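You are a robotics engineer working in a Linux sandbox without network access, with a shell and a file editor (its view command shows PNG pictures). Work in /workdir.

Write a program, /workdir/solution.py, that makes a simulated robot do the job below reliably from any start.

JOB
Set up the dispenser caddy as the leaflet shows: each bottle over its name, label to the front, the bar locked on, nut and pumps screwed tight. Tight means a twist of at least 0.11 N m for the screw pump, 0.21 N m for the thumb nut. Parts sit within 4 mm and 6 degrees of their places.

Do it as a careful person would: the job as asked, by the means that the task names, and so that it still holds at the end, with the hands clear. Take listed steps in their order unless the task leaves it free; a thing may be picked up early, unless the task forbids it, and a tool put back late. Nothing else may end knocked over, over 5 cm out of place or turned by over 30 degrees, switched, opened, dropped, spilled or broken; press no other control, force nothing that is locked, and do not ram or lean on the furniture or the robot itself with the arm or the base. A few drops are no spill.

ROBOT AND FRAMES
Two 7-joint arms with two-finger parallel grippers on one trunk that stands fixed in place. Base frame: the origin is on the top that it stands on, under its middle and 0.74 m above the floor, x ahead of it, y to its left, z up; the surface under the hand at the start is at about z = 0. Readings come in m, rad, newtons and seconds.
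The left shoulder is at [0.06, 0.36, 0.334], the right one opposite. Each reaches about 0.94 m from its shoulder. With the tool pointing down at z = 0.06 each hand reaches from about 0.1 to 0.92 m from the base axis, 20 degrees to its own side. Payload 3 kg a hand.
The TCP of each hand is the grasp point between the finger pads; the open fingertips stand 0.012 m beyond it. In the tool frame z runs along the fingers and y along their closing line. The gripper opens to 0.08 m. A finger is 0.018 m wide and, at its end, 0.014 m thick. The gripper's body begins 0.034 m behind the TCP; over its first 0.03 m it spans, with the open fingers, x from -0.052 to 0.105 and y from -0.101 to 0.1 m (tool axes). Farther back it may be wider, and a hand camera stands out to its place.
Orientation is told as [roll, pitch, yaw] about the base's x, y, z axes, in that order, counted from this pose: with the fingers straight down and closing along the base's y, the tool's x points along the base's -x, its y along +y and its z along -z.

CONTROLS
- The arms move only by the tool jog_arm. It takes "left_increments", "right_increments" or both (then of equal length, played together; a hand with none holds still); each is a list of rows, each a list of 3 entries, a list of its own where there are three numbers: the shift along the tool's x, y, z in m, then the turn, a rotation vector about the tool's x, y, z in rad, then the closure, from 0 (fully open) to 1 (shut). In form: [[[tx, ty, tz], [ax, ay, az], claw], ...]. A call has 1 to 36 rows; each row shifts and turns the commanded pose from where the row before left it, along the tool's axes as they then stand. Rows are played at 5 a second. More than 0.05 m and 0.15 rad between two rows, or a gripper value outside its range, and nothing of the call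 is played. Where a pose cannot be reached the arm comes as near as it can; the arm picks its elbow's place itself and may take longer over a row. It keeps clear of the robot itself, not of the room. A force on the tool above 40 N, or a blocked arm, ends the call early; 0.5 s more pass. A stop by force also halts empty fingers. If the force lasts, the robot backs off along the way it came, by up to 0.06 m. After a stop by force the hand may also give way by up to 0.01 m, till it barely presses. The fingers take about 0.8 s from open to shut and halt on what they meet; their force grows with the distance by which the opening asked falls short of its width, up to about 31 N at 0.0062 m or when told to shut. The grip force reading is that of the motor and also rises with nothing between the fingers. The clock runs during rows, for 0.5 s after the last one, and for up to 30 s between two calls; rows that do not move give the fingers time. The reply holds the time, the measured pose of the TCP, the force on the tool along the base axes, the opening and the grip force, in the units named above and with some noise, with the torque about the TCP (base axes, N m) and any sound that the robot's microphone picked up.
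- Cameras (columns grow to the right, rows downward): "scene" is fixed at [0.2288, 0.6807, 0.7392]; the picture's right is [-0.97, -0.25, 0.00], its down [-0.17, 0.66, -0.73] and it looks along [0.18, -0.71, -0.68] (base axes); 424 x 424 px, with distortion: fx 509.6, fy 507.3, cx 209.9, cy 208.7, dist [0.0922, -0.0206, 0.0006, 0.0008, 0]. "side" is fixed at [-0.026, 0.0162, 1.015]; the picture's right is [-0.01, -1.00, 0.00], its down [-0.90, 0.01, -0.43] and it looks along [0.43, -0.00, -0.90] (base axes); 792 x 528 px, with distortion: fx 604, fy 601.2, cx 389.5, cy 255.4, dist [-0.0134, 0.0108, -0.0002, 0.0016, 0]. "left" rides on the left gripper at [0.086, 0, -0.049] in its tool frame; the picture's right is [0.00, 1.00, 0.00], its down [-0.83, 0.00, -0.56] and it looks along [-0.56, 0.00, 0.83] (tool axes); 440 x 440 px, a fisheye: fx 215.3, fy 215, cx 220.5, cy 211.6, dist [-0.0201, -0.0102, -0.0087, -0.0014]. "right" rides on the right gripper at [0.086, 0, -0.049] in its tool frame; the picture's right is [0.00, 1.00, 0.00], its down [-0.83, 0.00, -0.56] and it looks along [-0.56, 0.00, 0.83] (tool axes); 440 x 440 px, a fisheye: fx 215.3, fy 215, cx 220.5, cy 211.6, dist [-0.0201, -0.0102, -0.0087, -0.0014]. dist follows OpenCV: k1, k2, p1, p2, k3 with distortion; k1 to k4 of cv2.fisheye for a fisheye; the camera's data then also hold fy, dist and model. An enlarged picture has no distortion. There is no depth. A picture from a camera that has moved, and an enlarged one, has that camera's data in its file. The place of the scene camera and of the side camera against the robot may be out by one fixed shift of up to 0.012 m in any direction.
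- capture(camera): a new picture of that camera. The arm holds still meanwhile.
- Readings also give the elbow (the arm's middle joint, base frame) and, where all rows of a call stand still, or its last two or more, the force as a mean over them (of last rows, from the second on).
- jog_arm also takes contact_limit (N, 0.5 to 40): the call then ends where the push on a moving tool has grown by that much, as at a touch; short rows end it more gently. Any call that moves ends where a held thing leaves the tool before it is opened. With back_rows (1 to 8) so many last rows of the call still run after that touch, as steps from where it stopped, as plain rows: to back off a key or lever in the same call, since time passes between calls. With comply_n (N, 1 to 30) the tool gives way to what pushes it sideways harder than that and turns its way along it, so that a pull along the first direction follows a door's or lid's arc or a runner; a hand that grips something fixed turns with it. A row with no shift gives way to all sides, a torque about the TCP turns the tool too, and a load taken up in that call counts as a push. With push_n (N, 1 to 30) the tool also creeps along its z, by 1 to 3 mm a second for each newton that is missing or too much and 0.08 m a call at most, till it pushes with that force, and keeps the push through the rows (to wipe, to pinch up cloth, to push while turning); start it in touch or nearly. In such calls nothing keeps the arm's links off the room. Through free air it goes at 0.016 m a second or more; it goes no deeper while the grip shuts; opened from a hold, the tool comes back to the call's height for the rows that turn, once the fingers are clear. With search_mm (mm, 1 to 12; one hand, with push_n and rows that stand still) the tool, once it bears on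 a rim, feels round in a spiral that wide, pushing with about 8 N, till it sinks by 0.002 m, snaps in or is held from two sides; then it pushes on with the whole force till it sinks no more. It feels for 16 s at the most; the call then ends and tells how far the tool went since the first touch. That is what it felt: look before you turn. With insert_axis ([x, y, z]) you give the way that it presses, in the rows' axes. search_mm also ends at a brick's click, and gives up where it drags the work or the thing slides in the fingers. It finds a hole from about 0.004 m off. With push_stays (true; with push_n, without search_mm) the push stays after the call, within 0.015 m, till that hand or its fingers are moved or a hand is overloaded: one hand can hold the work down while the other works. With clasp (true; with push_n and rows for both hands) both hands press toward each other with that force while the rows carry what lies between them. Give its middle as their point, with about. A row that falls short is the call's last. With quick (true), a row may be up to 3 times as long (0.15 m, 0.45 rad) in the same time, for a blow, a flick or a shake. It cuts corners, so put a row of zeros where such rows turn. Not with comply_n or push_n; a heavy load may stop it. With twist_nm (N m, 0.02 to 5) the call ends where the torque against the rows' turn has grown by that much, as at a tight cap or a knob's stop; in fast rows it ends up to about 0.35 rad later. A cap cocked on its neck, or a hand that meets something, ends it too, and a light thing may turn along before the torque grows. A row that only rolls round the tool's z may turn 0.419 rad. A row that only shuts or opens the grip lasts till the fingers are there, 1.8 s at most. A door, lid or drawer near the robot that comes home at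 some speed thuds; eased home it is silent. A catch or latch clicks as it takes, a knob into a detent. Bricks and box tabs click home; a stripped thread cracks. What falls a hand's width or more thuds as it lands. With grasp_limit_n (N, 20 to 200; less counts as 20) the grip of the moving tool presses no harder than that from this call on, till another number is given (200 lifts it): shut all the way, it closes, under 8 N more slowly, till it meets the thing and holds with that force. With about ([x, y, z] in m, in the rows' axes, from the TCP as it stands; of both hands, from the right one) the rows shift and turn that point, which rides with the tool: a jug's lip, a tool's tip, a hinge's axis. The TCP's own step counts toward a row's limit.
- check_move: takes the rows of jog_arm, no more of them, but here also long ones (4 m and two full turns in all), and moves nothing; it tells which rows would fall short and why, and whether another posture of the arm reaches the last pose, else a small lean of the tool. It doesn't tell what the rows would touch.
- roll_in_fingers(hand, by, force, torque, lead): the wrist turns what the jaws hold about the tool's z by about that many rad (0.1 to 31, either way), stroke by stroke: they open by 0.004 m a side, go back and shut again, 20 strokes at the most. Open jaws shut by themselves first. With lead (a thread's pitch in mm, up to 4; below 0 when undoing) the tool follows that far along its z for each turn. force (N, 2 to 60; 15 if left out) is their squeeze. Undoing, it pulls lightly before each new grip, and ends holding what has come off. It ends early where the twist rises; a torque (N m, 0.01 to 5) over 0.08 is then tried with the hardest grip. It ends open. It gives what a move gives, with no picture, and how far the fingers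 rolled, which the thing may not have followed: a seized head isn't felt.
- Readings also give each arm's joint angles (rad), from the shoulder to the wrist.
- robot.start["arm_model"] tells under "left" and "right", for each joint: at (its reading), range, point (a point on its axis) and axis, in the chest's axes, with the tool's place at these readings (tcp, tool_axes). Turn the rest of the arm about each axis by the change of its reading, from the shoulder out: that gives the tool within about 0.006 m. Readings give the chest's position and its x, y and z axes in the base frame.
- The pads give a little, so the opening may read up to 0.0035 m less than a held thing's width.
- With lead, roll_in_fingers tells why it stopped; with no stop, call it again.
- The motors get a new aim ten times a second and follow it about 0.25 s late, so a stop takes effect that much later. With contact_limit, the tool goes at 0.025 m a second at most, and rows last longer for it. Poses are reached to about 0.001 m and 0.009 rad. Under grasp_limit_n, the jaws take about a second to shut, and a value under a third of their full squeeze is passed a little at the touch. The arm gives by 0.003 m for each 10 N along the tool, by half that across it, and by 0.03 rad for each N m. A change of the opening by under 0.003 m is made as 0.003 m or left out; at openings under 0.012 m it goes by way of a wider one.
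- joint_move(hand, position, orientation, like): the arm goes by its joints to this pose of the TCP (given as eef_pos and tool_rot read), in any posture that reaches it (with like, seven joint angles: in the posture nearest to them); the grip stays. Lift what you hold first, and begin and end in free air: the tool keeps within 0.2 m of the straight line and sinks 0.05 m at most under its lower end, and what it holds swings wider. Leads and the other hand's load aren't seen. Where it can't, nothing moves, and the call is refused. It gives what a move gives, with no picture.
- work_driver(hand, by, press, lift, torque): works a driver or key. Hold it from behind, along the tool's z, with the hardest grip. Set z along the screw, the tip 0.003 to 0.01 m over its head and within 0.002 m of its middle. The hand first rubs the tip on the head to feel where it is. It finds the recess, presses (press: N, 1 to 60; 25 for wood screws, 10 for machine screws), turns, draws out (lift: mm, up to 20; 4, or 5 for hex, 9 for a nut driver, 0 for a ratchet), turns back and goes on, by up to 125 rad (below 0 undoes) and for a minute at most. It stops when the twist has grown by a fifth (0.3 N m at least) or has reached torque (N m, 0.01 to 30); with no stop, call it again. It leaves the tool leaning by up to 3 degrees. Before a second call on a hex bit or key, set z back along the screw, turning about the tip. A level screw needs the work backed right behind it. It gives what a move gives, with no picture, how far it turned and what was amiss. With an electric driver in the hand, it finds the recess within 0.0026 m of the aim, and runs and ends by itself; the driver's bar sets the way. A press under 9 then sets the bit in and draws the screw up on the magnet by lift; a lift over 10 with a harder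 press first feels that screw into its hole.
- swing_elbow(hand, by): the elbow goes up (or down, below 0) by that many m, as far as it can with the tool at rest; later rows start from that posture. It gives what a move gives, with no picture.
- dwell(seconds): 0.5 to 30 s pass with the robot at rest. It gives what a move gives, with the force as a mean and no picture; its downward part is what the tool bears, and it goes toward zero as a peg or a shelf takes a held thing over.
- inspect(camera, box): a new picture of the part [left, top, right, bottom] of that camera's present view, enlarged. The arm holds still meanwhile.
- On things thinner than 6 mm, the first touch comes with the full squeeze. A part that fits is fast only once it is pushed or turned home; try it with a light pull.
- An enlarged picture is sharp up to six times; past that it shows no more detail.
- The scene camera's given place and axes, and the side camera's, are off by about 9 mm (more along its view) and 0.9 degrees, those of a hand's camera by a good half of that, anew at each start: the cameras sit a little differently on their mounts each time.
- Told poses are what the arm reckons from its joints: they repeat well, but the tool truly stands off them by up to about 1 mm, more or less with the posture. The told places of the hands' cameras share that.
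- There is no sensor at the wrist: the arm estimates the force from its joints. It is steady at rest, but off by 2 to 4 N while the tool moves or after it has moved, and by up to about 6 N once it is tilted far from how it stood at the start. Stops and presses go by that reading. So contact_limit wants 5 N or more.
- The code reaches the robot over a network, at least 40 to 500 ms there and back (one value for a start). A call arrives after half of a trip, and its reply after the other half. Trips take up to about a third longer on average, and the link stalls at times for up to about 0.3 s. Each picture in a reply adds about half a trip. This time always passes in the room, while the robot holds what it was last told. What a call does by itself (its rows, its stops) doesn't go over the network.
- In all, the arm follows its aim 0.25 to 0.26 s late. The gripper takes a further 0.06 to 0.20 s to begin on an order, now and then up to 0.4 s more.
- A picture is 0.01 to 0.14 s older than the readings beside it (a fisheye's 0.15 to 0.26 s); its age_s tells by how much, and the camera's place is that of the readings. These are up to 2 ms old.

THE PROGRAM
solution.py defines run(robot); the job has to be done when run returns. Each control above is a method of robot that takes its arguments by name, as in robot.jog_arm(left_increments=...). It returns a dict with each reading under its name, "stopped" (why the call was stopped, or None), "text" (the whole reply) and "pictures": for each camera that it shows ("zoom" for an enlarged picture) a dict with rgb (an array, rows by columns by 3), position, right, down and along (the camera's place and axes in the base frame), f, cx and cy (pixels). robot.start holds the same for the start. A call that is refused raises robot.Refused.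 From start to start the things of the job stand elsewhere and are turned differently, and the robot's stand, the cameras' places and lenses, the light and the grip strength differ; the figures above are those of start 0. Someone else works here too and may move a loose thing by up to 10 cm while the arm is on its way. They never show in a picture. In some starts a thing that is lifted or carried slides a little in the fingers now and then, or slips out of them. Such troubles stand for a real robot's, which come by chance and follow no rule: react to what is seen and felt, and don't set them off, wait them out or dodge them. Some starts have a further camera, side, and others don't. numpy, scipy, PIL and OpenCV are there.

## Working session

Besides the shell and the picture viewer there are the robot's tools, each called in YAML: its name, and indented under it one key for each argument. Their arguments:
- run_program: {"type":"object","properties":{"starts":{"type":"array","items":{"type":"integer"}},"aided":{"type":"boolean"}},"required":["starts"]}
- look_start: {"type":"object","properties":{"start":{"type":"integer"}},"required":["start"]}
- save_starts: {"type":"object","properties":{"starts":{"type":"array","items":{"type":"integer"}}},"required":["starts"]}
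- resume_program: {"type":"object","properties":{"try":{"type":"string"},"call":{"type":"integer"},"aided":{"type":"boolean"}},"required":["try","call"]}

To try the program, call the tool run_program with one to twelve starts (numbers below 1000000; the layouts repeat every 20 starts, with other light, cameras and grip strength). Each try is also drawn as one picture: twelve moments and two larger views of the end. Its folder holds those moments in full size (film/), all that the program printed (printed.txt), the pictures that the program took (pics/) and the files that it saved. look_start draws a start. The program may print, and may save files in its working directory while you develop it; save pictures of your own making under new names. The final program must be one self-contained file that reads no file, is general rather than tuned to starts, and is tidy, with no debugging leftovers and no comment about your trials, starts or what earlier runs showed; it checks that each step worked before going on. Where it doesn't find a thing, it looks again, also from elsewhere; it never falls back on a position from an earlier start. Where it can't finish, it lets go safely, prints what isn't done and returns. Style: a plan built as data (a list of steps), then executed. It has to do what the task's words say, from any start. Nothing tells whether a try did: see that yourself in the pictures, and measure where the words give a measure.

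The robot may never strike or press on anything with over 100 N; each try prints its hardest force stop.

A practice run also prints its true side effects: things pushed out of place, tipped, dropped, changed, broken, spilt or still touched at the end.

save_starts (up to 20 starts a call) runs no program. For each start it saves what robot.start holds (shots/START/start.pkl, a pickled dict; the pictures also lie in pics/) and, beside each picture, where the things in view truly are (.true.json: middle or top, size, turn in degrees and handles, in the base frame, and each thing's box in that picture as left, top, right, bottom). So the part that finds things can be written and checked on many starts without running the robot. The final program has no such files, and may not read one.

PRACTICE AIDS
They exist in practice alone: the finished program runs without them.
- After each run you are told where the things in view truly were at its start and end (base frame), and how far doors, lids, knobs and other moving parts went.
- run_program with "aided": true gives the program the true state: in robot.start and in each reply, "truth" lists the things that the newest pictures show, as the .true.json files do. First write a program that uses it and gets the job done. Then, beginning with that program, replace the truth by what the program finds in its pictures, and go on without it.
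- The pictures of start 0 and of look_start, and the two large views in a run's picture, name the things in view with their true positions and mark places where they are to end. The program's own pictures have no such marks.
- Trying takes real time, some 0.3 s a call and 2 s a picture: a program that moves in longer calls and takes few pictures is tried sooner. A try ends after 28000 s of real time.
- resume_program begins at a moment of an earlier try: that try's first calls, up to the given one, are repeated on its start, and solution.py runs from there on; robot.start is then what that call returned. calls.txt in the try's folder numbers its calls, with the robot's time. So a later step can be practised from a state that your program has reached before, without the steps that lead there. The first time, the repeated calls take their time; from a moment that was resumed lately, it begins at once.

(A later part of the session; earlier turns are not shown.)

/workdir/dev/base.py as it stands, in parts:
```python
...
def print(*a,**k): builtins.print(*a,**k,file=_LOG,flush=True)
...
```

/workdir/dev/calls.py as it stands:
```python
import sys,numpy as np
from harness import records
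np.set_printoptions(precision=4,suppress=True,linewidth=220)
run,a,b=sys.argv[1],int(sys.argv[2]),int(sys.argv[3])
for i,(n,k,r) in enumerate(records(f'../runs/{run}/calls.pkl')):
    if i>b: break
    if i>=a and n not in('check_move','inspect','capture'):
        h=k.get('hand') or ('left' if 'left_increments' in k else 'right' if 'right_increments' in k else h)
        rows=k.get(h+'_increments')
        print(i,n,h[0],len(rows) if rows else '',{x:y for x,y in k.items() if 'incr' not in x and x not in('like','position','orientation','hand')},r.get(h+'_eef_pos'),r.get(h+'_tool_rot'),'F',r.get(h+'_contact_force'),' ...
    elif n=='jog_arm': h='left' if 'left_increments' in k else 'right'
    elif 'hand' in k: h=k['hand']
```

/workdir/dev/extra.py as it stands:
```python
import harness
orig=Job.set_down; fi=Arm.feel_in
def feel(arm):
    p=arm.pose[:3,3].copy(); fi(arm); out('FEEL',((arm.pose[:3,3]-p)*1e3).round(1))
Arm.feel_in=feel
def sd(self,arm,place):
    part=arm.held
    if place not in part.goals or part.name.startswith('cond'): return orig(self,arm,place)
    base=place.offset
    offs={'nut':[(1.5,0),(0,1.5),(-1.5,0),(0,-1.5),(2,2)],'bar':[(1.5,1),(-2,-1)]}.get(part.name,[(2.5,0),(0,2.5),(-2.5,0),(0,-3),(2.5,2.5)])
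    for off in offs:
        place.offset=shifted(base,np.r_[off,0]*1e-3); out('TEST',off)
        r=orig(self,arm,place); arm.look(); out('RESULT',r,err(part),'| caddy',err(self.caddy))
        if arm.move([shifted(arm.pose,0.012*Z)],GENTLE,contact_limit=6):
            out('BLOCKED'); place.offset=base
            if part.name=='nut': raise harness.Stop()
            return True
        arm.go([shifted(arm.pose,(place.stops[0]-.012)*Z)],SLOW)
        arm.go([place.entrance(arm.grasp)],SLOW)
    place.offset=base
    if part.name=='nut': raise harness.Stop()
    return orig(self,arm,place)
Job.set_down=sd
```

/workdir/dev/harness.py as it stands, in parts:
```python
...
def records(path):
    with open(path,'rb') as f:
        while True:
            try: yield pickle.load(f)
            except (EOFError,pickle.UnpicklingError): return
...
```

```bash
cd /workdir && grep -E "TEST|RESULT|FEEL|BLOCKED|SET|##|> jog" runs/055_start111/log.txt | sed 's/stopped in row//; s/ hand): CONTACT/) C/' | cut -c1-210
```

```text
[   0   460    0] ## done: find the things on the table
[  44   521   73]    > jog_arm l [0.368, 0.1299, 0.1087] [-1.3, 0.1, -0.4]  14 (left) C
[  45   525   76]    > jog_arm l [0.3671, 0.13, 0.1081] [-1.7, -0.9, 0.8]  5 (left) C
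[  46   526   81]    > jog_arm l [0.3681, 0.1293, 0.0932] [0.4, 1.0, -1.7] the left tool went since the first touch: [0.0003, -0.0009, -0.0148] |  2 (left hand): it sank and bears again, or is held from two sid
[  46   529   81] FEEL [  1.   -0.7 -14.9]
[  46   529   81] SET conditioner bottle True z -0.3 on caddy
[  64   553  103] ## done: stand the conditioner over its name, label to the front
[  98   599  147] TEST (2.5, 0)
[ 109   613  180]    > jog_arm l [0.3416, 0.0606, 0.1184] [-1.7, -1.2, 0.2]  11 (left) C
[ 110   616  184]    > jog_arm l [0.3426, 0.0615, 0.117] [-1.2, 0.6, -0.9]  6 (left) C
[ 111   618  198]    > jog_arm l [0.3408, 0.0627, 0.1014] [-1.2, 0.6, -0.6] the left tool went since the first touch: [-0.0012, 0.0013, -0.0158] |  2 (left hand): it sank and bears again, or is held from two si
[ 111   624  198] FEEL [ -1.8   1.2 -15.6]
[ 111   624  198] SET body wash bottle True z 0.9 on caddy
[ 113   625  202] RESULT True [335.6  65.7   8.9] y-115 t0.4 err[-1.3  0.3  0.9] dy-0 T0 | caddy [355.6 105.3   0. ] y-115 t0.0 err[-0.4  0.3  1. ] dy-0 T0
[ 116   634  215] TEST (0, 2.5)
[ 127   648  240]    > jog_arm l [0.3433, 0.0618, 0.1186] [-3.1, 1.1, 0.1]  11 (left) C
[ 128   651  243]    > jog_arm l [0.3432, 0.0624, 0.118] [-2.3, -1.0, 0.1]  5 (left) C
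[ 129   653  252]    > jog_arm l [0.3427, 0.0632, 0.1013] [-1.7, 0.0, 0.9] the left tool went since the first touch: [-0.0007, 0.0012, -0.0164] |  2 (left hand): it sank and bears again, or is held from two sid
[ 129   658  252] FEEL [ -0.5   0.8 -16.7]
[ 129   658  252] SET body wash bottle True z 0.9 on caddy
[ 131   659  255] RESULT True [338.   65.5   8.9] y-115 t0.3 err[-0.2  0.5  0.9] dy-0 T1 | caddy [355.6 105.3   0. ] y-115 t0.0 err[-0.4  0.3  1. ] dy-0 T0
[ 134   669  273] TEST (-2.5, 0)
[ 137   670  277] SET body wash bottle False z 129.6 on caddy
[ 139   673  282] RESULT False [337.4  64.7 137.6] y-115 t1.1 err[-0.6  0.3  0.6] dy-0 T1 | caddy [355.4 105.9   0. ] y-115 t0.0 err[-0.6  0.9  1. ] dy-0 T0
[ 142   688  305] TEST (0, -3)
[ 153   702  340]    > jog_arm l [0.3398, 0.0647, 0.1013] [-1.5, 0.5, -1.2]  30 (left) C
[ 153   708  340] SET body wash bottle True z 1.2 on caddy
[ 155   710  344] RESULT True [335.1  66.6   9.3] y-116 t0.3 err[-1.2  0.8  1.3] dy-1 T1 | caddy [354.9 105.7   0. ] y-115 t0.0 err[-1.1  0.7  1. ] dy-0 T0
[ 158   719  361] TEST (2.5, 2.5)
[ 169   733  389]    > jog_arm l [0.3422, 0.0611, 0.1179] [-1.0, 1.3, 0.6]  12 (left) C
[ 170   736  392]    > jog_arm l [0.3422, 0.0611, 0.1178] [-0.5, 0.9, 0.3]  5 (left) C
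[ 171   738  401]    > jog_arm l [0.3417, 0.0629, 0.1012] [-1.2, -1.4, 1.1] the left tool went since the first touch: [-0.0005, 0.0021, -0.0166] |  2 (left hand): it sank and bears again, or is held from two si
[ 171   743  401] FEEL [ -0.5   1.8 -16.6]
[ 171   743  401] SET body wash bottle True z 0.8 on caddy
[ 173   744  405] RESULT True [336.8  65.6   8.8] y-115 t0.3 err[-1.2  0.3  0.8] dy-0 T0 | caddy [355.  105.8   0. ] y-115 t0.0 err[-1.   0.8  1. ] dy-0 T0
[ 187   768  455]    > jog_arm l [0.3422, 0.0626, 0.1015] [-0.5, 2.3, 0.9]  30 (left) C
[ 187   775  455] SET body wash bottle True z 1.1 on caddy
[ 202   796  473] ## done: stand the body wash over its name, label to the front
[ 241   850  532]    > jog_arm l [0.4475, 0.5177, 0.0151] [-2.1, 0.3, 2.4]  27 (left) C
[ 241   856  532] SET bar True z -0.4 on ('table', array([0.45, 0.52, 0.  ]), np.float64(1.0))
[ 275   907  575] TEST (1.5, 1)
[ 286   919  598]    > jog_arm l [0.353, 0.0974, 0.1112] [0.3, 2.1, 1.1]  35 (left) C
[ 286   927  598] SET bar True z -0.6 on caddy
[ 288   928  601] RESULT True [354.9 102.7  97.4] y-115 t0.1 err[-0.1  0.7 -0.6] dy1 T0 | caddy [355.8 106.6   0. ] y-115 t0.0 err[-0.2  1.6  1. ] dy-0 T0
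[ 291   937  612] TEST (-2, -1)
[ 302   949  638]    > jog_arm l [0.3526, 0.0998, 0.1238] [0.3, -0.9, -0.1]  22 (left) C
[ 303   954  643]    > jog_arm l [0.3525, 0.0994, 0.1207] [0.9, -0.5, -0.1]  10 (left) C
[ 304   956  649]    > jog_arm l [0.353, 0.0988, 0.1108] [1.4, -0.3, -1.5] the left tool went since the first touch: [0.0004, -0.0003, -0.0076] |  2 (left hand): it sank and bears again, or is held from two sid
[ 304   960  649] FEEL [ 0.5 -0.6 -9.9]
[ 304   960  649] SET bar True z -0.7 on caddy
[ 306   961  652] RESULT True [355.  104.9  97.3] y-115 t1.8 err[-0.   1.8 -0.7] dy0 T0 | caddy [355.7 106.2   0. ] y-115 t0.0 err[-0.3  1.2  1. ] dy0 T0
[ 320   982  689]    > jog_arm l [0.3533, 0.0985, 0.111] [-1.1, 0.1, 0.1]  36 (left) C
[ 320   990  689] SET bar True z -0.5 on caddy
[ 335  1010  709] ## done: lay the bar over the necks and the stud
[ 365  1053  750] TEST (1.5, 0)
[ 376  1064  771]    > jog_arm l [0.3082, 0.0038, 0.1351] [-0.1, 2.9, 1.2]  13 (left) C
[ 377  1067  774]    > jog_arm l [0.3082, 0.0039, 0.1348] [-1.1, 2.4, 0.4]  6 (left) C
[ 378  1069  782]    > jog_arm l [0.3085, 0.0053, 0.1284] [1.6, -0.4, 0.6] the left tool went since the first touch: [0.0003, 0.001, -0.0055] |  2 (left hand): it sank and bears again, or is held from two sides
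[ 378  1071  782] FEEL [ 0.3  1.4 -6.4]
[ 378  1071  782] SET nut True z 0.7 on caddy
[ 380  1073  786] RESULT True [307.1   3.9 111.7] y-25 t0.5 err[-0.9  1.   0.2] dy44 T0 | caddy [355.  105.6   0. ] y-115 t0.0 err[-1.   0.6  1. ] dy-0 T0
[ 381  1073  789]    > jog_arm l [0.3085, 0.0052, 0.1284] [-0.5, 0.2, 0.7]  3 (left) C
[ 381  1074  789] BLOCKED
```

```bash
cd /workdir && rm dev/extra.py; ls runs/051_start118/state_* | sed 's/.*state_//;s/.pkl//' | sort -n | tr '\n' ' '; echo; awk -F'[][]' '{split($2,a," "); if (a[1]>=370 && a[1]<=700) print}' runs/051_start118/log.txt | grep -E "locate|PICK|SET|##" | cut -c1-170
```

```text
104 149 160 208 219 268 278 323 333 390 442 626 677 729 773 903 1211 1223 1271 1374 1387 1429 1533 1546 1589 1693 
[ 378   653 1146]  locate nut v4 s0.6 m0.71 o0.74 sc10 [ 331.5 -259.1   21. ] y-12 t180.0 err[-0.5 -0.1 -0.5] dy154 T180
[ 390   681 1176]  locate nut v2 s0.8 m0.82 o0.69 sc13 [ 332.8 -259.6   21. ] y2 t180.0 err[ 0.8 -0.6 -0.5] dy168 T180
[ 401   707 1239] PICK nut left spot[-4.1 -2.4 -0.7] z[0.43 0.25 0.87] x[-0.75 -0.43  0.5 ] out [ 0.  0. 40.]
[ 425   768 1289] SET nut True z -0.2 on ('table', array([0.43, 0.56, 0.02]), np.float64(-0.3))
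[ 442   792 1324]  locate nut v2 s0.7 m0.78 o0.58 sc11 [430.2 570.6   0. ] y0 t0.0 err[ 0.2  3.6 -4.5] dy-180 T90
[ 445   792 1336] PICK nut left spot[ 0.   0.  14.5] z[ 0.  0. -1.] x[-1.  0.  0.] out [ 0.  0. 30.]
[ 601  1014 1612] SET nut False z 19.5 on caddy
[ 611  1044 1651] SET nut True z -3.1 on ('table', array([0.43, 0.56, 0.01]), np.float64(0.8))
[ 626  1065 1681]  locate nut v2 s0.7 m0.79 o0.57 sc11 [437.2 567.1   0. ] y-95 t0.0 err[ 2.2 -1.9 -4.5] dy-127 T90
[ 629  1065 1694] PICK nut left spot[ 0.   0.  14.5] z[ 0.  0. -1.] x[-1.  0.  0.] out [ 0.  0. 30.]
[ 643  1101 1713] ## trouble: the nut has slipped
[ 665  1135 1754]  locate nut v4 s0.6 m0.66 o0.87 sc5 [418.8 583.7   0. ] y-3 t0.0 err[-0.2 -0.3 -0.5] dy-73 T0
[ 677  1165 1785]  locate nut v2 s0.8 m0.82 o0.61 sc12 [419.5 584.4   0. ] y-25 t0.0 err[ 0.5  0.4 -0.5] dy-95 T0
[ 680  1165 1795] PICK nut left spot[ 0.   0.  14.5] z[ 0.  0. -1.] x[0.5  0.87 0.  ] out [ 0.  0. 30.]
[ 694  1201 1817] ## trouble: the nut has slipped
```

```bash
cd /workdir/dev && python3 calls.py 051_start118 425 443 | grep -E "capture|inspect" | cut -c1-120; python3 calls.py 051_start118 611 627 | grep -E "capture|inspect" | cut -c1-120; OMP_NUM_THREADS=1 DBG=1 PIC=1 python3 t16.py 051_start118 390 nut:lost 434,442 2>&1 | cut -c1-170 | tail -50
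```

```text
Traceback (most recent call last):
  File "/workdir/dev/t16.py", line 14, in <module>
    views=[max((v for v in V if v.i<=c),key=lambda v:v.i) for c in grp]
           ~~~^^^^^^^^^^^^^^^^^^^^^^^^^^^^^^^^^^^^^^^^^^^
ValueError: max() iterable argument is empty
```

```bash
cd /workdir/dev && cat calls.py | head -20; python3 - <<'EOF'
import harness
for i,(n,k,r) in enumerate(harness.records('/workdir/runs/051_start118/calls.pkl')):
    if (425<=i<=443 or 611<=i<=627) and n in('capture','inspect'): print(i,n,k)
    if i>630: break
EOF
```

```text
import sys,numpy as np
from harness import records
np.set_printoptions(precision=4,suppress=True,linewidth=220)
run,a,b=sys.argv[1],int(sys.argv[2]),int(sys.argv[3])
for i,(n,k,r) in enumerate(records(f'../runs/{run}/calls.pkl')):
    if i>b: break
    if i>=a and n not in('check_move','inspect','capture'):
        h=k.get('hand') or ('left' if 'left_increments' in k else 'right' if 'right_increments' in k else h)
        rows=k.get(h+'_increments')
        print(i,n,h[0],len(rows) if rows else '',{x:y for x,y in k.items() if 'incr' not in x and x not in('like','position','orientation','hand')},r.get(h+'_eef_pos'),r.get(h+'_tool_rot'),'F',r.get(h+'_contact_force'),'T',r.get(h+'_wrist_torque'),'w',r.get(h+'_gripper_width'),r.get(h+'_finger_force'),(r.get('stopped') or '')[:40])
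    elif n=='jog_arm': h='left' if 'left_increments' in k else 'right'
    elif 'hand' in k: h=k['hand']
436 capture {'camera': 'left'}
437 inspect {'camera': 'left', 'box': [185, 170, 259, 244]}
441 capture {'camera': 'left'}
442 inspect {'camera': 'left', 'box': [185, 172, 259, 246]}
620 capture {'camera': 'left'}
621 inspect {'camera': 'left', 'box': [185, 172, 259, 246]}
625 capture {'camera': 'left'}
626 inspect {'camera': 'left', 'box': [185, 171, 259, 245]}
```

```bash
cd /workdir/dev && OMP_NUM_THREADS=1 DBG=1 PIC=1 python3 t16.py 051_start118 442 nut 437,442 2>&1 | cut -c1-170 | tail -30
```

```text
      cand 1 s0.73 m0.78 o0.57 sc11.1 [430.2 570.6   0. ] y60 t0.0 err[ 0.2  3.6 -4.5] dy-120 T90
      cand 1 s0.73 m0.79 o0.57 sc11.1 [430.2 570.7   0. ] y57 t0.0 err[ 0.2  3.7 -4.5] dy-123 T90
      cand 1 s0.73 m0.79 o0.57 sc11.1 [430.2 570.7   0. ] y57 t0.0 err[ 0.2  3.7 -4.5] dy-123 T90
      cand 8 s0.73 m0.78 o0.58 sc11.1 [430.2 570.6   0. ] y0 t0.0 err[ 0.2  3.6 -4.5] dy-180 T90
      cand 8 s0.72 m0.78 o0.58 sc11.1 [430.2 570.6   0. ] y45 t0.0 err[ 0.2  3.6 -4.5] dy-135 T90
      cand 8 s0.73 m0.79 o0.57 sc11.1 [430.2 570.7   0. ] y-3 t0.0 err[ 0.2  3.7 -4.5] dy177 T90
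      cand 8 s0.73 m0.79 o0.57 sc11.1 [430.2 570.7   0. ] y-3 t0.0 err[ 0.2  3.7 -4.5] dy177 T90
      cand 8 s0.48 m0.67 o0.32 sc7.2 [431.3 576.1  21. ] y0 t180.0 err[ 1.3  9.1 -4.5] dy-180 T90
      cand 8 s0.48 m0.67 o0.32 sc7.2 [431.3 576.1  21. ] y45 t180.0 err[ 1.3  9.1 -4.5] dy-135 T90
      cand 8 s0.46 m0.66 o0.37 sc7.0 [435.6 564.3  21. ] y-5 t180.0 err[ 5.6 -2.7 -4.5] dy175 T90
      cand 8 s0.46 m0.66 o0.37 sc7.0 [435.6 564.3  21. ] y-5 t180.0 err[ 5.6 -2.7 -4.5] dy175 T90
      cand 8 s0.73 m0.79 o0.47 sc10.9 [429.8 583.6  14.8] y2 t90.0 err[ 0.1  6.1 -0.2] dy-178 T90
      cand 8 s0.74 m0.79 o0.43 sc11.0 [421.5 579.3  14.8] y46 t90.0 err[-1.   5.  -0.2] dy-134 T90
      cand 8 s0.74 m0.79 o0.58 sc11.1 [430.4 556.9  14.8] y-179 t90.0 err[ 0.2  0.4 -0.2] dy1 T90
      cand 8 s0.74 m0.79 o0.58 sc11.1 [430.4 556.9  14.8] y-179 t90.0 err[ 0.2  0.4 -0.2] dy1 T90
      cand 8 s0.69 m0.77 o0.43 sc10.3 [430.3 583.5  19.5] y-1 t105.0 err[0.1 6.4 1.8] dy179 T90
      cand 8 s0.76 m0.82 o0.38 sc10.0 [438.7 579.6  19.5] y-44 t105.0 err[1.7 5.2 1.8] dy136 T90
      cand 8 s0.73 m0.79 o0.41 sc10.6 [419.5 562.1  19.5] y119 t105.0 err[-1.7  0.1  1.8] dy-61 T90
      cand 8 s0.73 m0.79 o0.41 sc10.6 [419.5 562.1  19.5] y119 t105.0 err[-1.7  0.1  1.8] dy-61 T90
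      cand 8 s0.73 m0.80 o0.46 sc10.3 [421.9 578.5   7.3] y45 t53.9 err[-2.1  5.5 -1.5] dy-135 T90
      cand 8 s0.77 m0.82 o0.44 sc10.3 [431.  580.6   7.3] y-2 t53.9 err[ 0.6  5.2 -1.5] dy178 T90
      cand 8 s0.75 m0.79 o0.55 sc11.2 [440.7 571.1   7.3] y-84 t53.9 err[ 2.2  3.3 -1.5] dy96 T90
      cand 8 s0.75 m0.79 o0.55 sc11.2 [440.7 571.1   7.3] y-84 t53.9 err[ 2.2  3.3 -1.5] dy96 T90
[   0     0    5]  locate nut v2 s0.7 m0.79 o0.58 sc11 [430.4 556.9  14.8] y-179 t90.0 err[ 0.2  0.4 -0.2] dy1 T90
  -> [430.4 556.9  14.8] y1 t90.0 err[ 0.2  0.4 -0.2] dy-179 T90
```

View /workdir/dev/v/a.png

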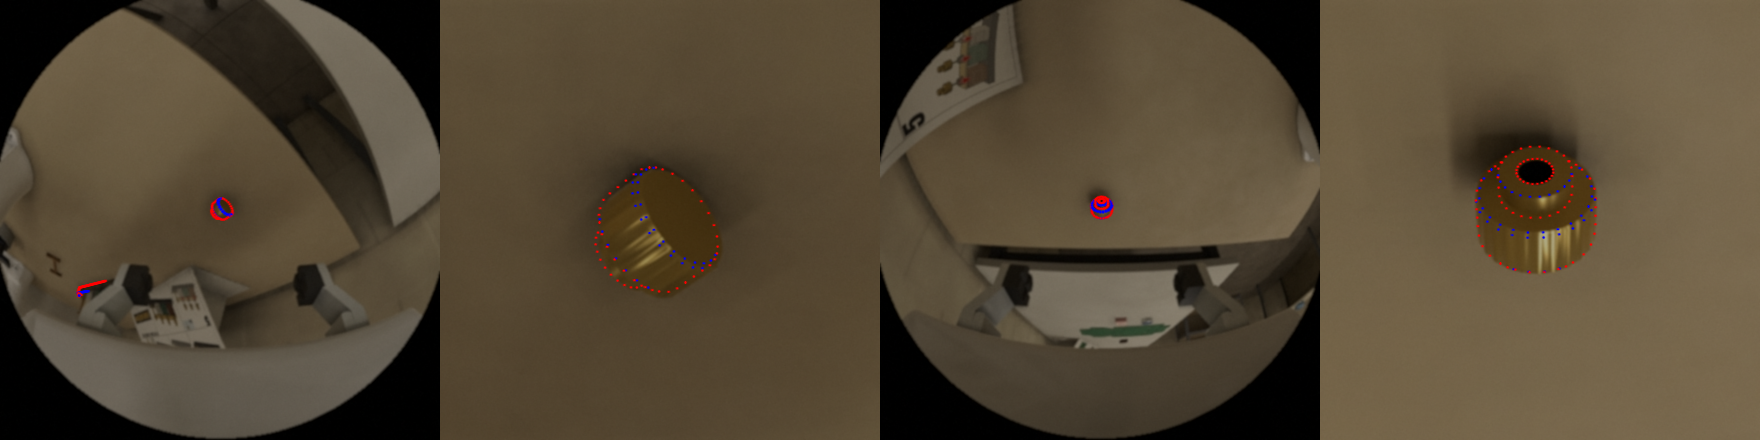

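```bash
cd /workdir && cat src/c_vision.py
```

```text
# ---------------------------------------------------------------- pictures

# Each material is a line through colours: red and blue against green, and brightness,
# all as logarithms and counted from the colour of the table.
PALETTE = {
    'table': [(0.01, -0.02, -0.8), (0, 0, -0.2), (-0.01, 0.015, 0.25)],
    'dark': [(-0.03, 0.10, -1.9), (-0.045, 0.13, -0.6)],
    'white': [(-0.04, 0.07, -0.3), (-0.06, 0.10, 0.1), (-0.09, 0.16, 0.45)],
    'green': [(-0.2, -0.1, -0.9), (-0.5, -0.1, -1.2), (-0.3, 0.04, -0.55), (-0.19, 0.15, 0.0)],
    'brown': [(0.3, -0.2, -1.9), (0.42, -0.45, -1.2), (0.27, -0.15, -0.75), (0.18, 0.02, -0.5), (0.04, 0.14, -0.05)],
    'wood': [(0.11, -0.08, -0.1), (0.17, -0.22, -0.55), (0.16, -0.27, -1.1)],
    'brass': [(0.16, -0.62, -0.9), (0.08, -0.42, -0.3), (0.03, -0.33, 0.35), (-0.1, -0.15, 0.6), (-0.12, 0.15, 0.85)],
}
COLOUR_SPREAD = np.array([0.035, 0.045, 0.2], np.float32)
TABLE_POINTS = np.array([(x, y, 0) for x in np.arange(0.12, 0.5, 0.008) for y in np.arange(-0.52, 0.62, 0.008)])


def classify(colours):
    """For each material, how likely each colour belongs to it."""
    colours, distances = colours / COLOUR_SPREAD, []
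    for line in PALETTE.values():
        line, pieces = np.array(line, np.float32) / COLOUR_SPREAD, []
        for a, b in zip(line, line[1:]):
            share = np.clip((colours - a) @ (b - a) / ((b - a) @ (b - a)), 0, 1)
            pieces.append(np.linalg.norm(colours - a - share[..., None] * (b - a), axis=-1))
        distances.append(np.min(pieces, 0))
    odds = np.exp(-2 * (distances - np.min(distances, 0)))
    likely = dict(zip(PALETTE, odds / odds.sum(0)))
    likely['brown'] = likely['brown'] + 0.8 * likely['wood']
    likely['pale'] = likely['white'] + 0.87 * likely['table']
    likely['print'] = 1 - likely['table']
    return likely


def sample(image, pixels):
    pixels = pixels.astype(np.float32)
    return cv2.remap(image, pixels[..., 0], pixels[..., 1], cv2.INTER_LINEAR, borderMode=cv2.BORDER_REPLICATE)


class Camera:
    """How a hand's camera truly sits against its told pose, and the colours that it has shown for the table."""

    def __init__(self):
        self.error, self.table = np.eye(4), []


class View:
    """A picture with its camera. Screens are parts of the robot in its way; detail is an enlarged part of it."""

    def __init__(self, picture, camera, screens):
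        self.rgb = np.asarray(picture['rgb'], np.float32)
        axes = np.c_[picture['right'], picture['down'], picture['along']]
        self.told = frame(picture['position'], Rotation.from_matrix(axes).as_matrix())
        self.focal = np.array([picture['f'], picture.get('fy', picture['f'])], float)
        self.centre = np.array([picture['cx'], picture['cy']], float)
        self.size = np.array(self.rgb.shape[1::-1])
        self.fisheye = picture['dist'] if picture.get('model') == 'fisheye' else None
        self.camera, self.screens, self.detail = camera, screens, None

    @property
    def pose(self):
        return self.told @ self.camera.error

    @property
    def eye(self):
        return self.pose[:3, 3]

    @cached_property
    def smooth(self):
        return cv2.GaussianBlur(np.log(self.rgb + 30), (0, 0), 0.7)

    @cached_property
    def materials(self):
        logs = np.log(cv2.GaussianBlur(self.rgb, (0, 0), 0.7) + 6)
        colours = np.dstack([logs[..., 0] - logs[..., 1], logs[..., 2] - logs[..., 1], logs.mean(2)])
        points = TABLE_POINTS[self.sees(TABLE_POINTS)]
        if len(points) > 500:
            table = sample(colours, self.project(points)[None])[0]
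            alike = np.abs(table[:, :2] - np.median(table[:, :2], 0)).sum(1)
            self.camera.table.append(np.median(table[alike <= np.median(alike)], 0))
        return classify(colours - np.median(self.camera.table, 0))

    def pixels(self, local):
        """Pixels of points in the camera's frame."""
        off = np.hypot(local[..., 0], local[..., 1]) + 1e-12
        if self.fisheye is None:
            bent = off / np.maximum(local[..., 2], 1e-4)
        else:
            angle = np.minimum(np.arctan2(off, local[..., 2]), 1.3)
            bent = angle * (1 + sum(k * angle ** (2 * i + 2) for i, k in enumerate(self.fisheye)))
        return self.centre + self.focal * local[..., :2] * (bent / off)[..., None]

    def project(self, points):
        return self.pixels(apply(inverse(self.pose), points))

    def shows(self, pixels):
        inside = ((pixels >= 3) & (pixels <= self.size - 4)).all(-1)
        if self.fisheye is not None:
            inside &= np.linalg.norm(pixels - self.centre, axis=-1) < self.size[0] / 2 - 5
        return inside

    def sees(self, points, things=()):
        """Which points are in the picture and behind neither these things nor the robot."""
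        return (self.shows(self.project(points)) & unhidden(self.eye, points, things)
                & unhidden(self.eye, points, self.screens, 0.001))


# ------------------------------------------------------------- silhouettes


class Window:
    """A small pinhole picture of a ball of space: what each pixel gains if a new thing explains it.

    A pixel gains 1 where it has the new thing's colour and nothing known accounts for that, and
    loses 1 where it shows the table or a known thing that the new thing would have to hide.
    """

    def __init__(self, view, scene, colours, centre=None, radius=np.inf, size=112):
        axes, half = view.pose[:3, :3], 1.55
        distance = 0.4 if centre is None else np.linalg.norm(centre - view.eye)
        if distance > 1.3 * radius:
            forward = unit(centre - view.eye)
            right = unit(np.cross(axes[:, 1], forward))
            axes, half = np.c_[right, np.cross(forward, right), forward], radius / np.sqrt(distance ** 2 - radius ** 2)
        self.pose, self.size, self.focal = frame(view.eye, axes), size, size / 2 / half
        line = (np.arange(size) - (size - 1) / 2) / self.focal
        local = unit(np.dstack(np.meshgrid(line, line) + (np.ones((size, size)),)))
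        self.rays = local @ axes.T
        pixels = view.pixels(self.rays @ view.pose[:3, :3])
        seen = {name: sample(image, pixels) for name, image in view.materials.items()}
        explained, self.depth = self.explain(seen, scene, view.screens)
        inside = np.clip((view.size[0] / 2 - 5 - np.linalg.norm(pixels - view.centre, axis=-1)) / 25, 0, 1)
        inside[[0, -1]] = inside[:, [0, -1]] = 0
        self.seen = np.dstack([seen[colour] for colour in colours])
        self.fresh = (self.seen - explained[..., None]) * inside[..., None]
        self.area = local[..., 2] ** 3 * 0.3 * distance / self.focal ** 2 * inside
        self.limit = np.where(self.fresh > 0, np.inf, self.depth[..., None])

    def explain(self, seen, scene, screens):
        """How well the known scene accounts for each pixel, and the depth of the thing that does."""
        eye, rays = self.pose[:3, 3], self.rays.reshape(-1, 3)
        ground = eye - rays * eye[2] / np.minimum(rays[:, 2:], -1e-3)
        explained = np.where(scene.on_table(ground), seen['table'].ravel(), 1.0)
        depth = np.full(len(rays), np.inf)
        for thing in scene.things + screens:
            own_eye, own_rays = apply(inverse(thing.pose), eye), rays @ thing.pose[:3, :3]
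            for solid in thing.shape.solids:
                entry = solid.entry(own_eye, own_rays, 0.001 if solid.colour else 0.002)
                hit = entry < np.inf
                fits = seen[solid.colour].ravel()[hit] if solid.colour not in (None, 'print') else 1.0
                explained[hit] = np.maximum(explained[hit], fits)
                depth[hit] = np.minimum(depth[hit], entry[hit])
        return explained.reshape(self.size, -1), depth.reshape(self.size, -1)

    def project(self, points):
        local = apply(inverse(self.pose), points)
        return (self.size - 1) / 2 + self.focal * local[..., :2] / np.maximum(local[..., 2:], 0.004)

    def paint(self, shape, pose):
        """The shape's silhouette: rows, columns and layers of colour, and the depth at each."""
        eye, patches = apply(inverse(pose), self.pose[:3, 3]), []
        for depth, solid in sorted(((np.linalg.norm(s.middle - eye), s) for s in shape.solids), key=lambda r: -r[0]):
            depth += 0.5 * solid.radius
            patches.append((solid.corners, (depth, shape.colours.index(solid.colour))))
            if solid.colour == 'pale':
                heights = solid.corners @ pose[2, :3]
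                patches.append((solid.corners[heights > heights.max() - 0.006], (depth, shape.colours.index('white'))))
        patches += [(hole, (0, 0)) for hole in shape.holes]
        pixels = (3 * self.project(apply(pose, np.vstack([patch[0] for patch in patches])))).round().astype(np.int32)
        fine, first = np.zeros((3 * self.size, 3 * self.size, 2), np.float32), 0
        for corners, paint in patches:
            cv2.fillConvexPoly(fine, cv2.convexHull(pixels[first:first + len(corners)]), paint)
            first += len(corners)
        canvas = fine[::3, ::3]
        rows, columns = np.nonzero(canvas[..., 0] > 0)
        depths, layers = canvas[rows, columns].T
        return (rows, columns, layers.astype(int)), depths

    def tally(self, shape, pose):
        """Over the part of a silhouette that is not hidden: the gain, the area of the right colour, the whole area."""
        spot, depths = self.paint(shape, pose)
        area = self.area[spot[:2]] * (depths < self.limit[spot])
        return area @ self.fresh[spot], area @ self.seen[spot], area.sum()


def seeds(shape, rests, views, scene, count=20000):
    """Promising poses: ways to rest (any way at all, if none are given) laid on pixels of the shape's colour."""
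    random = np.random.default_rng(0)
    marks = [(point, shape.colours.index(solid.colour))
             for solid in shape.solids for point in solid.skin(shape.spacing)]
    points, layers = map(np.array, zip(*[marks[i] for i in random.permutation(len(marks))[:48]]))
    windows = [Window(view, scene, shape.colours, size=400) for view in views]
    spots = [window.rays[(window.fresh[..., 0] > 0.5) & (window.rays[..., 2] < -0.2)] for window in windows]
    spots = np.vstack([np.c_[rays, np.tile(view.eye, (len(rays), 1))] for rays, view in zip(spots, views)])
    if not len(spots):
        return []
    weight = -spots[:, 2] ** 3
    rays, eyes = np.split(spots[random.choice(len(spots), count, p=weight / weight.sum())], 2, axis=1)
    anchors = random.choice(points[layers == 0], count)
    if rests:
        ways = np.array(rests)[random.integers(len(rests), size=count)]
        axes = Rotation.from_rotvec(random.uniform(0, TURN, (count, 1)) * Z).as_matrix() @ ways[:, :3, :3]
        anchors = np.einsum('nij,nj->ni', axes, anchors)
        heights = anchors[:, 2] + ways[:, 2, 3]
    else:
        axes = Rotation.from_quat(random.normal(size=(count, 4))).as_matrix()
        anchors = np.einsum('nij,nj->ni', axes, anchors)
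        heights = random.uniform(0, 0.14, count)
    origins = eyes + rays * ((heights - eyes[:, 2]) / rays[:, 2])[:, None] - anchors
    placed = np.einsum('nij,kj->nki', axes, points) + origins[:, None]
    score = np.where(scene.on_table(origins) & (placed[..., 2].min(1) > -0.004), 0.0, -np.inf)
    for window in windows:
        pixels = np.clip(window.project(placed).round().astype(int), 0, window.size - 1)
        spot = pixels[..., 1], pixels[..., 0], layers
        shown = np.linalg.norm(placed - window.pose[:3, 3], axis=2) + 0.01 < window.limit[spot]
        score += (window.fresh[spot] * shown).mean(1)
    chosen = []
    for i in np.argsort(-score)[:600]:
        if score[i] > 0 and all(np.abs(placed[i] - placed[k]).max() > 0.006 + 0.15 * shape.radius for k in chosen):
            chosen.append(i)
    return [frame(origins[i], axes[i]) for i in chosen[:40]]


# ------------------------------------------------------------------- edges

MODEL_ERROR = 0.0003


def visible_edges(view, thing, scene):
    """The edges that a view shows: pixels, normals, which are outlines, and how a step of the thing moves them."""
    points, along, outline = thing.shape.edges(apply(inverse(thing.pose), view.eye))
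    points, along = apply(thing.pose, points), along @ thing.pose[:3, :3].T
    keep = view.sees(points, scene.things) & (np.abs(np.sum(unit(points - view.eye) * along, 1)) < 0.96)
    points, pixels = points[keep], view.project(points[keep])
    normals = unit(view.project(points + 1e-4 * along[keep]) - pixels)[:, ::-1] * [-1, 1]
    moves = [(view.project(points + 1e-6 * axis) - pixels) / 1e-6 for axis in np.eye(3)]
    slope = np.sum(moves * normals, 2).T
    return pixels, normals, outline[keep], np.c_[slope, np.cross(points - thing.middle, slope)]


def edges_across(view, pixels, normals, reach):
    """For each half pixel along the normals: its offset, and the contrast where there is an edge."""
    offsets = np.arange(-reach - 1, reach + 1.25, 0.5)
    line = pixels[:, None] + offsets[None, :, None] * normals[:, None]
    tangents = (normals[:, ::-1] * [1, -1])[:, None]
    profile = np.mean([sample(view.smooth, line + k * tangents) for k in (-2, -1, 0, 1, 2)], 0)
    contrast = np.linalg.norm(profile[:, 2:] - profile[:, :-2], axis=2)
    before, here, after = contrast[:, :-2], contrast[:, 1:-1], contrast[:, 2:]
    exact = offsets[2:-2] + 0.25 * np.clip((after - before) / np.maximum(2 * here - before - after, 1e-6), -1, 1)
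    return exact, np.where((here >= before) & (here > after), here, 0)


def clarity(contrast):
    return np.clip((contrast - 0.015) / 0.06, 0, 1)


def swivelled(thing, view, scene, turns):
    """A thing's pose after the one of some turns about its z that puts the most of its outline on edges."""
    def votes(turn):
        pixels, normals, outline, _ = visible_edges(view, Thing(thing.shape, thing.pose @ spin(turn * Z)), scene)
        offsets, contrast = edges_across(view, pixels[outline], normals[outline], 3)
        return np.sum((clarity(contrast) * np.exp(-0.5 * (offsets / 1.5) ** 2)).max(1) - 0.35) - 18 * abs(turn)

    return thing.pose @ spin(max(turns, key=votes) * Z)


def scan_edges(thing, views, scene, freedom):
    """Move a thing within its freedom to where the most of its outline lies near edges."""
    scans, reach = [], 40
    for view in views:
        pixels, normals, outline, jacobian = visible_edges(view, thing, scene)
        chosen = np.flatnonzero(outline)[::1 + outline.sum() // 150]
        if len(chosen) > 2:
            edges = clarity(edges_across(view, pixels[chosen], normals[chosen], reach)[1])
            scans.append((edges.astype(np.float32), jacobian[chosen] @ freedom))
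    random, best = np.random.default_rng(0), np.zeros((1, 6))
    for scale in (0.7, 0.4, 0.25, 0.15, 0.08) if scans else ():
        trials = np.vstack([best, best[random.integers(len(best), size=500)] + scale * random.normal(size=(500, 6))])
        trials, hits = trials * freedom.any(0), []
        for edges, jacobian in scans:
            spread = 1.2 + 0.5 * scale * np.median(np.linalg.norm(jacobian, axis=1))
            nearness = np.exp(-0.5 * (np.arange(-int(3 * spread), int(3 * spread) + 1) / spread) ** 2)
            near = np.minimum(cv2.filter2D(edges, -1, nearness[None], borderType=cv2.BORDER_CONSTANT), 1)
            near[:, [0, -1]] = 0
            columns = np.clip(2 * (trials @ jacobian.T + reach) + 0.5, 0, 4 * reach).astype(int)
            hits.append(near[np.arange(len(near)), columns])
        best = trials[np.argsort(0.03 * np.sum(trials ** 2, 1) - np.hstack(hits).mean(1))[:30]]
    thing.pose = nudged(thing.pose, freedom @ best[0], thing.middle)


def fit_edges(thing, views, scene, freedom):
    """Move a thing within its freedom onto the edges in the views.

    Returns the share of its outline that was found, and the information on its six coordinates.
    """
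    start, views = thing.pose, views + [view.detail for view in views if view.detail]
    scan_edges(thing, views, scene, freedom)
    for reach, crease_weight in ((3, 0), (2.5, 0.3), (2, 0.3), (2, 0.3)):
        information, pull, found = np.zeros((6, 6)), np.zeros(6), [np.zeros(3)]
        for view in views:
            pixels, normals, outline, jacobian = visible_edges(view, thing, scene)
            if len(pixels) > 2:
                variance = 5 * (1 + np.sum((MODEL_ERROR * jacobian[:, :3]) ** 2, 1))
                offsets, contrast = edges_across(view, pixels, normals, reach)
                merit = contrast / (contrast + 0.1) * np.exp(-0.7 * (offsets / reach) ** 2)
                likeliest = np.arange(len(pixels)), merit.argmax(1)
                offset, clear = offsets[likeliest], clarity(contrast[likeliest])
                weight = clear * np.where(outline, 1, crease_weight) / (1 + (2 * offset / reach) ** 2) ** 2 / variance
                information += jacobian.T @ (jacobian * weight[:, None])
                pull += jacobian.T @ (weight * offset)
                found.append((clear * np.exp(-0.5 * (offset / 1.2) ** 2))[outline])
        drift = np.linalg.pinv(freedom) @ step_between(start, thing.pose, apply(start, thing.shape.middle))
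        step = freedom @ np.linalg.solve(freedom.T @ information @ freedom + np.eye(6), freedom.T @ pull - drift)
        thing.pose = nudged(thing.pose, step, thing.middle)
    return np.concatenate(found).mean(), information
```

```bash
cd /workdir/dev && python3 - <<'EOF'
import harness
for i,(n,k,r) in enumerate(harness.records('/workdir/runs/051_start118/calls.pkl')):
    if (443<=i<=460 or 627<=i<=640) and n in('inspect',): print(i,n,k)
    if i>645: break
EOF
awk -F'[][]' '{split($2,a," "); if (a[1]>=443 && a[1]<=480) print}' ../runs/051_start118/log.txt | grep refit | cut -c1-170
```

```text
451 inspect {'camera': 'left', 'box': [186, 173, 260, 247]}
635 inspect {'camera': 'left', 'box': [186, 175, 260, 249]}
[ 451   812 1342]  refit nut s0.8 m0.85 o0.45 d [ 0.7 -0.3  0. ] [0. 0. 0.] [430.9 570.3   0. ] y60 t0.0 err[ 0.9  3.3 -4.5] dy-120 T90
[ 464   833 1365]  refit nut s0.9 m0.90 o0.45 d [ 0.3 -0.4  0.9] [-9.3  1.2 -3.3] [391.2 -91.3 151.6] y-108 t9.3 err[ 0.5 -2.6 -3. ] dy-124 T89
[ 464   833 1366]  refit caddy s0.7 m0.82 o0.74 d [-1.1 -0.4  0. ] [0.  0.  0.2] [418.8  16.4   0. ] y-105 t0.0 err[-0.2  0.4  1. ] dy0 T0
[ 468   840 1376]  refit nut s0.8 m0.92 o0.47 d [0.4 1.2 0.9] [-1.7  0.3  0. ] [391.  -92.1 127.6] y-105 t1.8 err[ 2.1 -0.7 -2.9] dy-114 T98
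[ 468   840 1377]  refit caddy s0.7 m0.80 o0.71 d [0.3 0.7 0. ] [ 0.  0. -0.] [419.   17.1   0. ] y-105 t0.0 err[0.  1.1 1. ] dy0 T0
[ 476   850 1389]  refit nut s0.7 m0.92 o0.41 d [ 0.2 -0.   0. ] [ 0. -0. -0.] [390.7 -91.  126.8] y-104 t0.3 err[ 1.7 -0.  -2.7] dy-110 T99
[ 476   850 1390]  refit caddy s0.7 m0.81 o0.74 d [-0.1  0.6  0. ] [0. 0. 0.] [419.   17.6   0. ] y-105 t0.0 err[-0.   1.6  1. ] dy0 T0
```

```bash
cd /workdir/dev && (OMP_NUM_THREADS=1 DBG=1 python3 t16.py 051_start118 442 nut 437,442,451 2>&1 | cut -c1-150 | tail -26 | awk '!s[$0]++' & OMP_NUM_THREADS=1 DBG=1 python3 t16.py 051_start118 626 nut 621,626 621,626,635 2>&1 | cut -c1-150 | grep -E "locate|t90.0|t0.0" | awk '!s[$0]++' > /tmp/o2.txt; wait; echo; cat /tmp/o2.txt)
```

```text
      cand 1 s0.77 m0.81 o0.52 sc23.3 [430.2 570.5   0. ] y60 t0.0 err[ 0.2  3.5 -4.5] dy-120 T90
      cand 1 s0.77 m0.81 o0.52 sc23.4 [430.2 570.6   0. ] y58 t0.0 err[ 0.2  3.6 -4.5] dy-122 T90
      cand 8 s0.77 m0.81 o0.52 sc23.3 [430.2 570.5   0. ] y0 t0.0 err[ 0.2  3.5 -4.5] dy-180 T90
      cand 8 s0.77 m0.81 o0.52 sc23.3 [430.2 570.5   0. ] y45 t0.0 err[ 0.2  3.5 -4.5] dy-135 T90
      cand 8 s0.77 m0.81 o0.52 sc23.4 [430.3 570.6   0. ] y-3 t0.0 err[ 0.3  3.6 -4.5] dy177 T90
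      cand 8 s0.69 m0.78 o0.29 sc19.8 [431.6 574.2  21. ] y0 t180.0 err[ 1.6  7.2 -4.5] dy-180 T90
      cand 8 s0.69 m0.78 o0.30 sc19.8 [431.6 574.2  21. ] y45 t180.0 err[ 1.6  7.2 -4.5] dy-135 T90
      cand 8 s0.68 m0.78 o0.30 sc19.3 [432.8 575.3  21. ] y4 t180.0 err[ 2.8  8.3 -4.5] dy-176 T90
      cand 8 s0.77 m0.82 o0.46 sc22.4 [430.1 583.6  14.8] y1 t90.0 err[ 0.2  6.1 -0.2] dy-179 T90
      cand 8 s0.82 m0.85 o0.44 sc22.2 [439.7 579.5  14.8] y-45 t90.0 err[ 2.4  5.1 -0.2] dy135 T90
      cand 8 s0.80 m0.83 o0.54 sc23.4 [430.5 557.   14.8] y-179 t90.0 err[ 0.2  0.5 -0.2] dy1 T90
      cand 8 s0.79 m0.83 o0.41 sc21.8 [429.4 581.4  19.5] y3 t105.0 err[0.1 4.3 1.8] dy-177 T90
      cand 8 s0.81 m0.85 o0.37 sc21.4 [438.9 578.6  19.5] y-44 t105.0 err[1.9 4.3 1.8] dy136 T90
      cand 8 s0.76 m0.81 o0.40 sc22.3 [417.4 567.   19.5] y101 t105.0 err[-2.7  1.9  1.8] dy-79 T90
      cand 8 s0.77 m0.82 o0.42 sc22.0 [422.2 578.4   7.3] y45 t53.9 err[-1.8  5.3 -1.5] dy-135 T90
      cand 8 s0.78 m0.82 o0.46 sc22.2 [431.2 581.1   7.3] y-3 t53.9 err[ 0.6  5.7 -1.5] dy177 T90
      cand 8 s0.77 m0.81 o0.53 sc23.4 [440.7 573.9   7.3] y-65 t53.9 err[ 2.9  3.4 -1.5] dy115 T90
[   0     0    7]  locate nut v3 s0.8 m0.83 o0.54 sc23 [430.5 557.   14.8] y-179 t90.0 err[ 0.2  0.5 -0.2] dy1 T90
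  -> [430.5 557.   14.8] y1 t90.0 err[ 0.2  0.5 -0.2] dy-179 T90

      cand 1 s0.75 m0.80 o0.57 sc11.4 [437.2 567.    0. ] y-95 t0.0 err[ 2.2 -2.  -4.5] dy-127 T90
      cand 1 s0.75 m0.80 o0.55 sc11.3 [437.2 567.1   0. ] y-100 t0.0 err[ 2.2 -1.9 -4.5] dy-132 T90
      cand 8 s0.75 m0.80 o0.57 sc11.3 [437.3 567.2   0. ] y0 t0.0 err[ 2.3 -1.8 -4.5] dy-32 T90
      cand 8 s0.75 m0.80 o0.57 sc11.3 [437.3 567.2   0. ] y45 t0.0 err[ 2.3 -1.8 -4.5] dy13 T90
      cand 8 s0.75 m0.80 o0.56 sc11.3 [437.2 567.2   0. ] y-11 t0.0 err[ 2.2 -1.8 -4.5] dy-43 T90
      cand 8 s0.75 m0.80 o0.45 sc11.3 [445.9 557.2  14.8] y-137 t90.0 err[ 3.7 -4.1 -0.2] dy-169 T90
      cand 8 s0.74 m0.80 o0.48 sc11.1 [427.8 577.4  14.8] y43 t90.0 err[-0.1  0.7 -0.2] dy11 T90
      cand 8 s0.75 m0.80 o0.49 sc11.2 [444.5 555.9  14.8] y-147 t90.0 err[ 3.7 -4.3 -0.2] dy-179 T90
[   0     0    5]  locate nut v2 s0.8 m0.80 o0.57 sc11 [437.2 567.    0. ] y-95 t0.0 err[ 2.2 -2.  -4.5] dy-127 T90
  -> [437.2 567.    0. ] y-95 t0.0 err[ 2.2 -2.  -4.5] dy-127 T90
      cand 1 s0.77 m0.82 o0.50 sc23.4 [437. 567.   0.] y-95 t0.0 err[ 2.  -2.  -4.5] dy-127 T90
      cand 1 s0.78 m0.82 o0.50 sc23.4 [437.  567.1   0. ] y-108 t0.0 err[ 2.  -1.9 -4.5] dy-140 T90
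      cand 2 s0.00 m0.60 o0.00 sc0.0 [390.7 -91.3 111. ] y-105 t0.0 err[ -44.3 -660.3  106.5] dy-137 T90
      cand 2 s0.00 m0.60 o0.00 sc0.0 [390.7 -91.3 104. ] y-105 t0.0 err[ -44.3 -660.3   99.5] dy-137 T90
      cand 40 s0.78 m0.82 o0.50 sc23.0 [436.7 567.1   0. ] y-131 t0.0 err[ 1.7 -1.9 -4.5] dy-163 T90
      cand 40 s0.78 m0.82 o0.51 sc22.9 [437.2 567.1   0. ] y72 t0.0 err[ 2.2 -1.9 -4.5] dy40 T90
      cand 40 s0.78 m0.82 o0.49 sc23.0 [436.4 567.4   0. ] y40 t0.0 err[ 1.4 -1.6 -4.5] dy8 T90
      cand 8 s0.77 m0.81 o0.51 sc23.4 [437.2 567.1   0. ] y0 t0.0 err[ 2.2 -1.9 -4.5] dy-32 T90
      cand 8 s0.77 m0.81 o0.51 sc23.4 [437.2 567.1   0. ] y45 t0.0 err[ 2.2 -1.9 -4.5] dy13 T90
      cand 8 s0.78 m0.82 o0.50 sc23.6 [436.7 567.2   0. ] y-13 t0.0 err[ 1.7 -1.8 -4.5] dy-45 T90
      cand 8 s0.77 m0.82 o0.41 sc22.1 [445.5 556.9  14.8] y-140 t90.0 err[ 3.7 -4.1 -0.2] dy-172 T90
      cand 8 s0.79 m0.84 o0.39 sc22.9 [436.5 554.3  14.8] y179 t90.0 err[ 1.7 -4.2 -0.2] dy147 T90
      cand 8 s0.79 m0.84 o0.39 sc23.1 [438.7 580.4  14.8] y-11 t90.0 err[ 1.8  1.1 -0.2] dy-43 T90
[   0     0   18]  locate nut v3 s0.8 m0.81 o0.51 sc23 [437.2 567.1   0. ] y45 t0.0 err[ 2.2 -1.9 -4.5] dy13 T90
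  -> [437.2 567.1   0. ] y-105 t0.0 err[ 2.2 -1.9 -4.5] dy-137 T90
```

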